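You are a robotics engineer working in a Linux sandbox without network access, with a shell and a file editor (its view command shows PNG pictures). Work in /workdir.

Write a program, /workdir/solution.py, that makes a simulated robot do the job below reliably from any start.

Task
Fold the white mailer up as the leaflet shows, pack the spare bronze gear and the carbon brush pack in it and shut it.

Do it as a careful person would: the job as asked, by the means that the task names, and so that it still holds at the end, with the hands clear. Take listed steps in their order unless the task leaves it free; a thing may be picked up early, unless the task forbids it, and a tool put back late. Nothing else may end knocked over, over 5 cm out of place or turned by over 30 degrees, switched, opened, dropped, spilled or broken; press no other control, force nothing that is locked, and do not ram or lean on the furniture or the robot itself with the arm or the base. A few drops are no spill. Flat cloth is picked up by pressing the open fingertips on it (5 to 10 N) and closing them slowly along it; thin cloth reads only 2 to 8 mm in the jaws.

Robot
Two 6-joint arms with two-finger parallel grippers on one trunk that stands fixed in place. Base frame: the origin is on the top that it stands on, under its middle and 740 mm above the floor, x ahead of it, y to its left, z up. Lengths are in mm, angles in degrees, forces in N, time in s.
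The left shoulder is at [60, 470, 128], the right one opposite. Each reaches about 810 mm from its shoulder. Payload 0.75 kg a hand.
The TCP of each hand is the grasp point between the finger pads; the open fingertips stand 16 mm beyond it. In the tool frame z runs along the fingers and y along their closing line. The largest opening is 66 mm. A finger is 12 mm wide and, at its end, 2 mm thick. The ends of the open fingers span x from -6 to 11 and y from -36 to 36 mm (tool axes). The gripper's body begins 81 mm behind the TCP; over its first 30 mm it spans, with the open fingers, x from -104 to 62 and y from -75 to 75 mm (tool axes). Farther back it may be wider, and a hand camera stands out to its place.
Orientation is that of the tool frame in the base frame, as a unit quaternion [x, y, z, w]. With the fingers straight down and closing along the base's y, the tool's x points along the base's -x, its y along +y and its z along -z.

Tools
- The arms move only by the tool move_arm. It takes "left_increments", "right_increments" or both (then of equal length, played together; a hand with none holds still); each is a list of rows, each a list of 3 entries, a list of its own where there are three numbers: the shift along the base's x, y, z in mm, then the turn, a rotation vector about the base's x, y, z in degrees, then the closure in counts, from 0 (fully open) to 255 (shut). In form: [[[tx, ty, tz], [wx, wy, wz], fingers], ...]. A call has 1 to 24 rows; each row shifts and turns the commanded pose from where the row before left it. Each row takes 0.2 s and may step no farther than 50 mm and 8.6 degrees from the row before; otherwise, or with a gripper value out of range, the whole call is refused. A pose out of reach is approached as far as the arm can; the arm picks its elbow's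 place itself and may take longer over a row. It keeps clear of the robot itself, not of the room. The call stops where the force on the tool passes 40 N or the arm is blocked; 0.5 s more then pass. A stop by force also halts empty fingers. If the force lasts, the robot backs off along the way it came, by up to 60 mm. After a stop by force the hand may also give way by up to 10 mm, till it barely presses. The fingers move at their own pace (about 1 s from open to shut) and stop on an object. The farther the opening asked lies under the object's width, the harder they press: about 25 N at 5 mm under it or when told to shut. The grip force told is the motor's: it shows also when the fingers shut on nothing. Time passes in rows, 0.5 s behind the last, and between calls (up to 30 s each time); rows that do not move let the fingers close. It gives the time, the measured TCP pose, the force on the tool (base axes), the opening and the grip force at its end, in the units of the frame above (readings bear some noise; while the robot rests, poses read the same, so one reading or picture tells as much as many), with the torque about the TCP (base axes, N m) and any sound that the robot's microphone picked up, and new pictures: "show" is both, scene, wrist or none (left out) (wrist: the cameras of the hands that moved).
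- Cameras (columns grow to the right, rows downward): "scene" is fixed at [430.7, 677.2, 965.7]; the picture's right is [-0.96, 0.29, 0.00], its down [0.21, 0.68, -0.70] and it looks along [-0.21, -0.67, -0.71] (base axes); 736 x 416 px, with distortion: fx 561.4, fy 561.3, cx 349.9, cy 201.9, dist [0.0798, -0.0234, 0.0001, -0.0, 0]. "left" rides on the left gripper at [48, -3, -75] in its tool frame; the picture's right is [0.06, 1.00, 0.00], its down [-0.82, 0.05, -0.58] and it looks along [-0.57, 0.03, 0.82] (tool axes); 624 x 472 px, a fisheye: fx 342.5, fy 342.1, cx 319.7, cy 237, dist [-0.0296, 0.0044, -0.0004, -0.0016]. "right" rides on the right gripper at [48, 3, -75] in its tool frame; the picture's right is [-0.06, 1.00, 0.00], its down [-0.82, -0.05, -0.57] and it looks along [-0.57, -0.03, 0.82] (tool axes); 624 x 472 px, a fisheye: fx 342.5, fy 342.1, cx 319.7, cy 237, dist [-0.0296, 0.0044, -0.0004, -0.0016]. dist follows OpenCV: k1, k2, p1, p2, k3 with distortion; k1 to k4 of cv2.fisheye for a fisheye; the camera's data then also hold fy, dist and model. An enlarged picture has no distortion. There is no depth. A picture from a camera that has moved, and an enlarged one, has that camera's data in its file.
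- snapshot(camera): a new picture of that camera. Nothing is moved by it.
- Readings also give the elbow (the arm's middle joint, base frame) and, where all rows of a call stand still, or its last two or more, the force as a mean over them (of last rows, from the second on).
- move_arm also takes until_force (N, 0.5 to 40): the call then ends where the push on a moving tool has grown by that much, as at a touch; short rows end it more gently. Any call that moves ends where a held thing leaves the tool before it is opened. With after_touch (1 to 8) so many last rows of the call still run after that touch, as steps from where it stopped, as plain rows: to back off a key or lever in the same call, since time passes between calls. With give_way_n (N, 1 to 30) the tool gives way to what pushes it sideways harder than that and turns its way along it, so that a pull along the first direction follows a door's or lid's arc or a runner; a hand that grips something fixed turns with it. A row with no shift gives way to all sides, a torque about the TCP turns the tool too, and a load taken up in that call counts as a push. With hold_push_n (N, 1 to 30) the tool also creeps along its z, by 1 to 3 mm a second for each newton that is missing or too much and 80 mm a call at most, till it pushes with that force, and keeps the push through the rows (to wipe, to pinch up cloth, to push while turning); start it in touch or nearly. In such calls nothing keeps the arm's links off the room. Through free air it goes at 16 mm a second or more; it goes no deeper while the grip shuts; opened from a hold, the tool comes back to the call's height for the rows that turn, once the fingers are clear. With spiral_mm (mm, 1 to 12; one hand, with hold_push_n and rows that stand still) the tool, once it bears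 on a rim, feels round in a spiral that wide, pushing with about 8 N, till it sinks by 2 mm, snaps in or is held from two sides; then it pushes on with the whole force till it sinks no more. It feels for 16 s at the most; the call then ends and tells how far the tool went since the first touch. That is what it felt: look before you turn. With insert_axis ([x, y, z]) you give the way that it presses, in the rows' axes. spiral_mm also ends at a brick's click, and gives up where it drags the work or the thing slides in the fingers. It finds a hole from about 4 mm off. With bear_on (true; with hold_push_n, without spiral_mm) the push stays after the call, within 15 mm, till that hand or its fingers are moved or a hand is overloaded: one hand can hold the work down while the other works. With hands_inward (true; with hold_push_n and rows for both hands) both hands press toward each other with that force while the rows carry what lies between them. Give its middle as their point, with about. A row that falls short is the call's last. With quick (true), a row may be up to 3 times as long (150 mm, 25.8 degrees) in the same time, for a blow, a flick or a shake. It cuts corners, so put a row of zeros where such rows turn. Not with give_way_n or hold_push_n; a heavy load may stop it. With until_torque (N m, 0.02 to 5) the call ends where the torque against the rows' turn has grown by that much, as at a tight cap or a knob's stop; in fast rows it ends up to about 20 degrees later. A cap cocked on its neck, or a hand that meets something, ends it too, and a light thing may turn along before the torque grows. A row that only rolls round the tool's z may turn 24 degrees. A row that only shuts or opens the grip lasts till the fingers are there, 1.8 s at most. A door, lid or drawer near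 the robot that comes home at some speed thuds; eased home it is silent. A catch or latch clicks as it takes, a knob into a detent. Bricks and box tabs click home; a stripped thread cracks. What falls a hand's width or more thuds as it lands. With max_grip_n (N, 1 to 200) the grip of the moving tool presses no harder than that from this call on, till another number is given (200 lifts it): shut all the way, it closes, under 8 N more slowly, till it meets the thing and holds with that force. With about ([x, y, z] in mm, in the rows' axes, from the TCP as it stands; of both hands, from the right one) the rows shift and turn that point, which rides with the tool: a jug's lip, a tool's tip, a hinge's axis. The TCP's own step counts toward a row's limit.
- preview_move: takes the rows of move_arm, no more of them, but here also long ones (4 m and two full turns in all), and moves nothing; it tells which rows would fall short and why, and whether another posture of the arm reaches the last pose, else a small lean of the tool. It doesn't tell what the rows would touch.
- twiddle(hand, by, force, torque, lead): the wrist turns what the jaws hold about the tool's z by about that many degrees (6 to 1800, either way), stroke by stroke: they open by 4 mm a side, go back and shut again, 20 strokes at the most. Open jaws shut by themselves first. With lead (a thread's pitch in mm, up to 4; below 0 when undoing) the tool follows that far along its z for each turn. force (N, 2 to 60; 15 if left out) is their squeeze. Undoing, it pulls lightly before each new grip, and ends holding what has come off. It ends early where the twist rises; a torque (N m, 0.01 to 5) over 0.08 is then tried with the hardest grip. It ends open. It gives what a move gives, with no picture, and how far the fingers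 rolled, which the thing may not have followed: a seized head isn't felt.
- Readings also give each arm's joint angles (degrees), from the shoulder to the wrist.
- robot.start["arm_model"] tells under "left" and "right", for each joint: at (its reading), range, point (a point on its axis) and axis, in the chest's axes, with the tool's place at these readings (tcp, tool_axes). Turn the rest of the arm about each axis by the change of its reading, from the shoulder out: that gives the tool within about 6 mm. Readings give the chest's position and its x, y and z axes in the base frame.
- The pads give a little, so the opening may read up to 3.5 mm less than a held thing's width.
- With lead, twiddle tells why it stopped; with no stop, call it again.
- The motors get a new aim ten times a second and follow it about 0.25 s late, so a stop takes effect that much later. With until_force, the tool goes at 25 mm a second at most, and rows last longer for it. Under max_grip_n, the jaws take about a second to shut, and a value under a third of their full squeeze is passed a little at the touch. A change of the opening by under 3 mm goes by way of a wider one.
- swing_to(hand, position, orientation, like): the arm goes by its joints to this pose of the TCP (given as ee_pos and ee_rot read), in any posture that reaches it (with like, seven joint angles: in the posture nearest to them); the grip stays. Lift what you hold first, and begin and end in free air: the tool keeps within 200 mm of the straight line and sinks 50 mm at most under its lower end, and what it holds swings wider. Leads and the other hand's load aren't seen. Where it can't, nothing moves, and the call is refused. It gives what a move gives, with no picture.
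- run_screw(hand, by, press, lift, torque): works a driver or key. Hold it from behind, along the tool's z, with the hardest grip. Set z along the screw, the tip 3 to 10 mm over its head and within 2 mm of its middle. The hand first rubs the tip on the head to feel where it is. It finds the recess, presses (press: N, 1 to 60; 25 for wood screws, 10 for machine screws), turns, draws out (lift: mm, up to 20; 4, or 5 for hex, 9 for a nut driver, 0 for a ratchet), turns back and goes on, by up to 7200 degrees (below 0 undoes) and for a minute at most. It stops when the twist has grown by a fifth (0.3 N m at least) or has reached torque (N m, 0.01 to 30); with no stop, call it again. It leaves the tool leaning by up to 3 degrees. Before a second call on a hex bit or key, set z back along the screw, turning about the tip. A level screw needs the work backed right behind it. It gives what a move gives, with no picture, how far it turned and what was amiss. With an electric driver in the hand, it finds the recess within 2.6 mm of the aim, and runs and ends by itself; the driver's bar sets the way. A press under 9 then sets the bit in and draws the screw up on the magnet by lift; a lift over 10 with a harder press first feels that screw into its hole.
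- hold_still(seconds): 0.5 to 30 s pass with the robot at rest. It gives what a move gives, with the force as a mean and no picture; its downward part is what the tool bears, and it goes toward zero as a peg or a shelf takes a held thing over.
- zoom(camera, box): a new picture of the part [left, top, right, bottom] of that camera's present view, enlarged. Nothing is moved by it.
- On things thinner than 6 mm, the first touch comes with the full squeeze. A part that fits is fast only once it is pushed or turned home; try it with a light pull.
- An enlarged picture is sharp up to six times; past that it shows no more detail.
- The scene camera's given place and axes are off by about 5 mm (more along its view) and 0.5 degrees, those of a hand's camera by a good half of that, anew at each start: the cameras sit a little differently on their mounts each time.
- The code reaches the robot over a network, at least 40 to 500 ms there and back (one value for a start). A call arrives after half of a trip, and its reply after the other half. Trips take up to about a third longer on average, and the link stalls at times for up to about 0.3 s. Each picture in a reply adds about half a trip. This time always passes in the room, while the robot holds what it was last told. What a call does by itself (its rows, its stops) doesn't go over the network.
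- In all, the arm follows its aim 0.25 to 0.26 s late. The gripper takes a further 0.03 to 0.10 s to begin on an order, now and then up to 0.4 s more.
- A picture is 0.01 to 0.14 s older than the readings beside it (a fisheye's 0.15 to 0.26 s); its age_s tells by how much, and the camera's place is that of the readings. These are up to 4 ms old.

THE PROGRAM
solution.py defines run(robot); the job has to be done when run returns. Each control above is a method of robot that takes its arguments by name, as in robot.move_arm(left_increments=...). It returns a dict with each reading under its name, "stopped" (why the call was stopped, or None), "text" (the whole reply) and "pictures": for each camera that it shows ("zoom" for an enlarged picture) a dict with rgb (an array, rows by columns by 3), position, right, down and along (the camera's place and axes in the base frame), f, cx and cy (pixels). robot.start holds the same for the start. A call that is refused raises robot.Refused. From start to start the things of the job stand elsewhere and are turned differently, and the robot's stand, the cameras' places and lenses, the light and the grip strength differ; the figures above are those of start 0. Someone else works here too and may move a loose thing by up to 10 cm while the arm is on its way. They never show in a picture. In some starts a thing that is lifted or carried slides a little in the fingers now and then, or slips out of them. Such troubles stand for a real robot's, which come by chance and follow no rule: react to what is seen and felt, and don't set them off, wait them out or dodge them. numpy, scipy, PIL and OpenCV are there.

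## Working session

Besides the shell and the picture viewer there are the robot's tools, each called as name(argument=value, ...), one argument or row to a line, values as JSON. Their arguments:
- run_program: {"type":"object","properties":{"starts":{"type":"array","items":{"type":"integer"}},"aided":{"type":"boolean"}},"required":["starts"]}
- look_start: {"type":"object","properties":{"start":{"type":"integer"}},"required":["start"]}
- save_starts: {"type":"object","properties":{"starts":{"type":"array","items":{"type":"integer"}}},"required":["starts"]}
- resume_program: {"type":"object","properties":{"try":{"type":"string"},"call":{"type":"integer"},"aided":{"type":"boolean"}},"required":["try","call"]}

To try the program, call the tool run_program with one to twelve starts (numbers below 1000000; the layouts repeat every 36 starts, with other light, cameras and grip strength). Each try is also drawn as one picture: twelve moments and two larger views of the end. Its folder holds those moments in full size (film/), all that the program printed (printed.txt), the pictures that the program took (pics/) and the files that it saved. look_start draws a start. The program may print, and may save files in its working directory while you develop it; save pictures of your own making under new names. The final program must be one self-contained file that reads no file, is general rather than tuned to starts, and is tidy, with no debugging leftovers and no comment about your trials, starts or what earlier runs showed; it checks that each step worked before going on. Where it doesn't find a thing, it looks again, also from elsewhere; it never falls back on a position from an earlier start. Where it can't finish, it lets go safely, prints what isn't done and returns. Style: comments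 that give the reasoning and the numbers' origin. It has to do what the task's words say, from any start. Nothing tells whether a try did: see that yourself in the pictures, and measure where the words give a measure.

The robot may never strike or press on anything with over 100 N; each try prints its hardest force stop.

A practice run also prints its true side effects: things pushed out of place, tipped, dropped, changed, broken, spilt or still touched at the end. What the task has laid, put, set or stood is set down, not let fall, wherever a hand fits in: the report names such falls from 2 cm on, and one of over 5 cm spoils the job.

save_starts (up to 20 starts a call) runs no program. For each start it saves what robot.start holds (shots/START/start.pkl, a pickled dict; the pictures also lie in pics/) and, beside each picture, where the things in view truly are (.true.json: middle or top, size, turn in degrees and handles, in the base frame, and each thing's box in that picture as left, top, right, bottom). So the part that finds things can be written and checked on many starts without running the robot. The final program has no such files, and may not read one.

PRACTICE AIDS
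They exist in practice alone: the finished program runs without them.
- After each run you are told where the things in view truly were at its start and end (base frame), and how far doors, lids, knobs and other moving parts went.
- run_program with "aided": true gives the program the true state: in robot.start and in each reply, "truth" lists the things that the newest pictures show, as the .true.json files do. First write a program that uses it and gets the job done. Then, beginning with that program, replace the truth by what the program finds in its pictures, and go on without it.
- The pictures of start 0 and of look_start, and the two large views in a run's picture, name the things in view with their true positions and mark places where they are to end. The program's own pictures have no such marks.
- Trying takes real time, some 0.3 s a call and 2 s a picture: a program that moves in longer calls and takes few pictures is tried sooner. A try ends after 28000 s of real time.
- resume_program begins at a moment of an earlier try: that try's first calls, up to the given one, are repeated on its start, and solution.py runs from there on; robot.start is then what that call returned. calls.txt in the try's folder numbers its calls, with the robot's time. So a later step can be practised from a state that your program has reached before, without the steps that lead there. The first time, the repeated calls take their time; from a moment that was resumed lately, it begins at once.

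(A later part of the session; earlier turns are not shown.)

```bash
cd /workdir; ls runs | tail -20; wc -l src/*
```

```text
074_start83
074_start86
074_start87
075_start73
075_start74
075_start75
075_start78
075_start79
075_start83
075_start86
075_start87
076_start108
076_start113
076_start116
076_start117
076_start120
076_start121
076_start75
076_start78
077_start87
   87 src/10_geometry.py
   88 src/20_mailer.py
  141 src/30_arm.py
  275 src/40_tracker.py
  119 src/45_finding.py
  147 src/50_rig.py
  150 src/60_moves.py
  104 src/62_looking.py
  170 src/65_items.py
  229 src/70_walls.py
  104 src/75_hems.py
  125 src/80_lid.py
  154 src/90_job.py
 1893 total
```

```bash
cd /workdir; cat src/70_walls*
```

```text
# ---------------------------------------------------------------- front and back wall, ears
def look_over(rig, doubts=()):
    """Both hands look at the mailer from beside its ends."""
    rig.move(frame=squared_up(rig), **{hand: Aim((170 * s, 0, 110), leaning(hand, 20, 0, 90), OPEN) for hand, s in SIDE.items()})
    locate(rig, *HANDS, doubts=doubts)


def look_in(rig, doubts=()):
    """Both hands look at the half-made box from its front corners."""
    rig.move(**{hand: Aim((160 * s, -20, 95), leaning(hand, 25, 0, 45), OPEN) for hand, s in SIDE.items()})
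    locate(rig, *HANDS, doubts=doubts)


def dragging_point(rig, hand):
    """Where a hand can press on the flat blank: on the end flap, unless the mast or its own shoulder is too near."""
    (M, origin), s = rig.tracker.frame(), SIDE[hand]
    for u, v in ((170, 28), (125, 10), (103, -72)):
        point = origin + M @ (u * s, v, 0)
        if np.linalg.norm(point) > 150 and np.linalg.norm((point - rig.arms[hand].points[0])[:2]) > 245:
            break
    return u * s, v


def drag(rig, place, slack=1.0):
    """Slide the blank to this place under a fingertip at each end."""
    for _ in range(5):
        start = rig.tracker.x[PLACE].copy()
        way = np.array(place) - start
        if np.all(np.abs(way) < slack * np.array([4, 10, np.radians(2)])):
            return
        aims = {hand: pressing(dragging_point(rig, hand), leaning(hand, 15, 0, 90), 7) for hand in HANDS}
        rig.move(**{hand: a[0] for hand, a in aims.items()})
        rig.move(step=5, **{hand: a[1:] for hand, a in aims.items()})
        before = [rig.local(hand)[0] for hand in HANDS]
        paths = {}
        for hand, a in aims.items():
            path = paths[hand] = [a[2].moved(*rig.tracker.frame(start + t * way)) for t in np.linspace(0, 1, 7)]
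            for aim, last in zip(path[1:], path):
                aim.force += 0.35 * 7 * unit(aim.tip - last.tip + 1e-6)     # the table's friction
        rig.move(step=12, frame=BASE, **paths)
        after = [rig.arms[hand].pose()[0] for hand in HANDS]
        yaw = np.arctan2(*(after[0] - after[1])[1::-1]) - np.arctan2(*(before[0] - before[1])[1::-1])
        middle = np.mean(after, 0) - turn(EZ, yaw) @ np.mean(before, 0)
        rig.tracker.put(middle[0], middle[1], yaw, 4, 1.5)
        for hand in HANDS:
            rig.goal[hand].tip[:2] = rig.arms[hand].pose()[0][:2]
        lift(rig, 30, *HANDS)
        look_over(rig)
    raise Trouble('the blank could not be slid into place')


def raise_front_wall(rig):
    """The front wall juts out over the table's edge, so a finger gets under it. Bent over as far as it goes,
    it springs back to nearly upright."""
    shallow = pointing(spin(EX, 33) @ (-sind(12), 0, cosd(12)), -EX)
    holder = leaning('left', 33, 0, -90)
    wall = Flap('front', (-42, -106.2), (0, 1), 57.2, 2.6)
    rig.move(right=lower_finger((-42, -112, 65), shallow), left=[Aim((100, 20, 80), leaning('left', 25, 0, 0), SHUT), Aim((15, 33, 30), holder)])
    hold_down(rig, 'left', (15, 33), holder, 15)
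    rig.tracker.may_have_slid(1.5, .5)
    locate(rig, 'right')
    below = rig.tracker.angles()['front'] - 11
    rig.move(step=14, right=wall.path(shallow, (below + 40, -12), (below + 15, -12), (below, -9)))
    rig.move(step=7, touch=HANDS, right=wall.path(shallow, (below, 7)) + wall.sweep(shallow, *[(a, 10) for a in range(0, 46, 9) if a > below]))
    rig.move(right=wall.sweep(shallow, *[(a, 12) for a in (60, 75, 90, 110, 130)]), step=14, touch=HANDS)
    wall.stiffness = 2.0
    rig.move(right=wall.sweep(shallow, (145, 12), (160, 12), (170, 12)), step=8, touch=HANDS)
    rig.move(right=wall.path(shallow, *[(a, 12) for a in (150, 125, 100, 75, 60)], (60, -25)), step=25)
    rig.tracker.expect(5, **{'front': 77, 'front ear+': -18, 'front ear-': -18})
    rig.tracker.may_have_slid(2, 1)
    lift(rig, 90, *HANDS)
    rig.move(left=Aim((150, 0, 100), leaning('left', 25, 0, 0), OPEN))


def raise_back_wall(rig):
    """The back wall has no free edge: lift it by the lid's wing, then press on it from behind."""
    holder = leaning('left', 33, 0, 90)
    steep, shallow = leaning('right', 15, 0, 90), pointing(spin(EX, 18) @ (-sind(33), 0, cosd(33)), EY)
    wing = Flap('wing-', (-120, 162), (1, 0), 48.4, 0.8)
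    rig.move(left=Aim((70, 150, 90), holder, SHUT), right=lower_finger((-124, 162, 60), steep))
    hold_down(rig, 'left', (50, 162), holder, 15)
    get_under(rig, 'right', wing, steep, shallow)

    rig.move(step=8, touch=HANDS, right=[by_finger(on_panel('wing-', (u, 162, 0), **{'wing-': a}), shallow, w, -EX)
                                        for u, a, w in ((-110, 40, 55), (-107, 48, 35))] + [at_wing(0, 14)])
    if rig.grip('right', SHUT) < 0.9:       # one layer of card reads about 2 mm
        raise Trouble('the wing is not between the fingers')
    checkpoint(rig, 'bw')  # DEV
    swing_lid(rig)


def at_wing(back, opening=0.0, out=0.0):
    """The right hand at its wing, leaning outward; the wing's own crease makes up the difference."""
    along = -spin(EX, 0.6 * max(0, back - 100)) @ leaning('right', 42, -25, 0)[:, 2]
    bend = np.degrees(np.arctan2(along @ spin(EX, back) @ EZ, -along[0]))
    R, t = panel_poses({'back': back, 'wing-': bend})['wing-']
    return Aim(R @ (-106, 162, CARD / 2) + t + out * along, tool_axes(-along, R[:, 2]), closure(opening))


def behind_wall(back, u=-60, off=1.0, push=0.0):
    """The right hand's shut fingertips behind the back wall, with the hand kept behind the lid."""
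    lean, toward, v = (np.interp(back, (60, 100, 125, 150), values)
                       for values in ((64, 48, 30, 14), (48, 68, 80, 90), (128, 116, 97, 96)))
    R = pointing(-leaning('right', lean, toward, 0)[:, 2], -EX)
    return Aim(on_panel('back', (u, v, -off), back=back), R, SHUT, push * spin(EX, back) @ EZ)


def draw_in(rig):
    """Once the lid is past the mast's foot, slide the blank in so far that it will stand on the table by itself."""
    way = (rig.edge - 38 - rig.tracker.x[0]) * EX
    if way[0] < 0:
        left, right, before = rig.goal['left'], rig.goal['right'], rig.arms['left'].pose()[0]
        pull = left.force + 0.35 * left.force[2] * EX                       # the table's friction
        rig.move(frame=BASE, step=8, touch=HANDS, right=[Aim(right.tip + t * way, right.R) for t in (0, 1, 1)],
                 left=[Aim(left.tip + t * way, left.R, force=force) for t, force in ((0, pull), (1, pull), (1, left.force))])
        rig.tracker.x[:2] += (rig.arms['left'].pose()[0] - before)[:2]
        rig.tracker.may_have_slid(3, 2)


def swing_lid(rig):
    holder = leaning('left', 35, -50, 90)
    lift(rig, 25, 'left')
    rig.move(left=Aim((62, 20, 30), holder))
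    hold_down(rig, 'left', (62, 20), holder, 15)
    rig.move(step=18, touch=HANDS, right=[at_wing(a) for a in range(10, 41, 10)])
    draw_in(rig)
    rig.move(step=18, touch=HANDS, right=[at_wing(a) for a in (50, 60, 70, 80, 87, 75, 60, 50, 42)])
    rig.ease('right')
    lift(rig, 40, 'left')
    holder = leaning('left', 30, 0, 0)
    rig.move(left=[Aim((140, 0, 50), leaning('left', 33, 0, 80)), Aim((185, 14, 35), holder, closure(50))])
    hold_down(rig, 'left', (185, 14), holder, 16, closure(50))
    rig.move(step=18, touch=HANDS, right=[at_wing(a) for a in range(55, 146, 10)])
    rig.move(step=25, right=[at_wing(a) for a in (130, 115, 100, 85, 70)] + [at_wing(70, 30), at_wing(70, 45, 50)])
    rig.tracker.expect(6, **{'back': 67, 'wing-': 15})
    rig.tracker.expect(4, lid=0)
    rig.tracker.may_have_slid(3, 1.5)
    checkpoint(rig, 'bv')  # DEV
    rig.move(right=[Aim((-190, 70, 130), leaning('right', 15, 0, 90)), Aim((-190, 80, 110), leaning('right', 15, 90, 10), OPEN)])
    rig.look('right')
    rig.move(right=[behind_wall(110, -190, 50), behind_wall(80, -180, 30), behind_wall(60, -160, 10), behind_wall(60, -60, 10)])
    rig.move(step=10, touch=HANDS, right=[behind_wall(a, push=min(1.5, (a - 60) / 30)) for a in range(65, 136, 10)])
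    checkpoint(rig, 'bu')  # DEV
    rig.move(step=6, touch=HANDS, right=[behind_wall(a, push=f) for a, f in ((143, 4), (149, 10), (153, 19))])
    rig.move(step=15, right=[behind_wall(a) for a in (148, 135, 120, 105, 90, 75)] + [behind_wall(72, -170, 15)])
    rig.tracker.expect(5, **{'back': 77, 'back ear+': -11, 'back ear-': -11})
    rig.tracker.may_have_slid(3, 2)
    rig.move(right=[behind_wall(110, -190, 50), Aim((-190, 80, 110), leaning('right', 15, 90, 10))])
    lift(rig, 90, 'left')


def hold_far_end(rig, hand):
    """Hold the blank by its flat end flap, out of the other hand's way; two fingertips keep it from turning."""
    R, at = leaning(hand, 35, 0, 0), (115 * SIDE[hand], -3)
    rig.move(**{hand: Aim(flat(at, 0) - 70 * R[:, 2], R, closure(54))})
    hold_down(rig, hand, at, R, 15, closure(54))


# The hand's lean, its direction and that of its camera as an ear goes round: its rail must pass the lid's wing.
EAR_TILTS = {'back': ((46, 46, 46, 35, 38), (-15, -30, -45, -58, -55), (28, 18, 45, 62, 72)),
             'front': ((36, 36, 35, 33, 31), (-22, -22, -18, -12, 0), (95, 95, 95, 95, 95))}


def at_ear(hand, wall, wall_angle, angle, off=4.0, out=35.0, up=9.0, push=False):
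    """Shut fingertips low on an ear's outer face: pushed higher up, it would tip its wall instead of folding."""
    s, ear = SIDE[hand], wall + ' ear' + SIGN[hand]
    hand_axes = leaning(hand, *(np.interp(angle, (-8, 20, 60, 100, 150), values) for values in EAR_TILTS[wall]))
    R, t = panel_poses({wall: wall_angle, ear: angle})[ear]
    point = R @ (s * (80 + out), (49 + up) * (1 if wall == 'back' else -1), -off) + t
    point[2] = max(point[2], 9)             # or the slanting fingertip's corner would catch on the table
    return Aim(point, hand_axes, SHUT, push * R[:, 2] * 1.3 * bending(max(angle, 0)) / out)


def fold_ear(rig, hand, wall):
    """Sweep an ear nearly against its wall; it springs back to a little short of square."""
    ear = wall + ' ear' + SIGN[hand]
    w, e = (rig.tracker.angles()[name] for name in (wall, ear))
    start = at_ear(hand, wall, w, e, off=34 if wall == 'back' else 22, up=14)
    away = SIDE[hand] * 35 * EX
    rig.move(**{hand: [Aim(start.tip + away + 40 * EZ, start.R, SHUT), Aim(start.tip + away, start.R)]})
    rig.move(step=12, **{hand: start})
    rig.move(step=10, touch=HANDS, **{hand: [at_ear(hand, wall, w + 2, a, push=True) for a in np.linspace(e, 150 if wall == 'back' else 164, 12)]})
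    back = [at_ear(hand, wall, w, a) for a in (125, 100, 75, 55)]
    rig.move(step=20, **{hand: back + [Aim(back[-1].tip + away + 30 * EZ, back[-1].R)]})
    rig.tracker.expect(7, **{ear: 85})
    rig.tracker.expect(5, **{wall: w - 7})
    rig.tracker.may_have_slid(2, 1)


def lying(hand, edge, opening, push=0.0, lean=57):
    """Slanting fingers laid across an upright edge at the hand's end, turned so that the hand clears the wing."""
    R = leaning(hand, lean, 0, 0)
    under = cosd(19) * R[:, 0] + sind(19) * R[:, 2]         # the fingers' lower side; they taper by 19 degrees
    R = spin(under, 20 * SIDE[hand]) @ R
    return Aim(edge + 22 * R[:, 2] - 13 * R[:, 0], R, closure(min(66, opening)), -push * EZ)


def on_ears(hand, front, back, above=0.0, push=0.0):
    """One finger on the sloping top edge of each folded ear, with the walls at these angles."""
    out = np.interp(min(front, back), (70, 92), (107, 112))     # nearer the tips, a finger may slip off
    a, b = (on_panel(wall + ' ear' + SIGN[hand], (out * SIDE[hand], s * (94.2 + .6 * (114 - out)), CARD / 2),
                     **{wall: angle, wall + ' ear' + SIGN[hand]: 88})
            for wall, angle, s in (('front', front, -1), ('back', back, 1)))
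    return lying(hand, (a + b) / 2 + above * EZ, cosd(20) * (b[1] - a[1]) - 12, push)


def brace_walls(rig, hand):
    """Pressed down and drawn together, the ears pull both walls upright, and their tips hold the blank down.

    The wall that leans more goes first; else its pull would draw the hand off the other ear.
    """
    walls = np.array([rig.tracker.angles()[name] for name in ('front', 'back')])
    over = on_ears(hand, *walls, 15)
    rig.move(**{hand: [Aim(over.tip - 45 * over.R[:, 2] - 5 * EZ, over.R, over.grip), over]})
    rig.move(step=4, touch=HANDS, **{hand: [on_ears(hand, *np.maximum(walls, level), 0, push) for level, push in
                                            zip(np.linspace(walls.min(), 92, 9), np.linspace(4, 10, 9))]
                                     + [on_ears(hand, 92, 92, 0, 15)]})
    rig.tracker.expect(3, front=86, back=86)
    rig.tracker.may_have_slid(2, 1)
    if abs(rig.lag(hand)[1]) > 5:
        raise Trouble('a finger has slipped off its ear')


def withdraw(rig, hand):
    """Lift slanting fingers off what they lie on, and draw them back."""
    lift(rig, rig.goal[hand].tip[2] + 25, hand)
    rig.move(**{hand: Aim((150 * SIDE[hand], -20, 95), leaning(hand, 25, 0, 45), OPEN)})
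```

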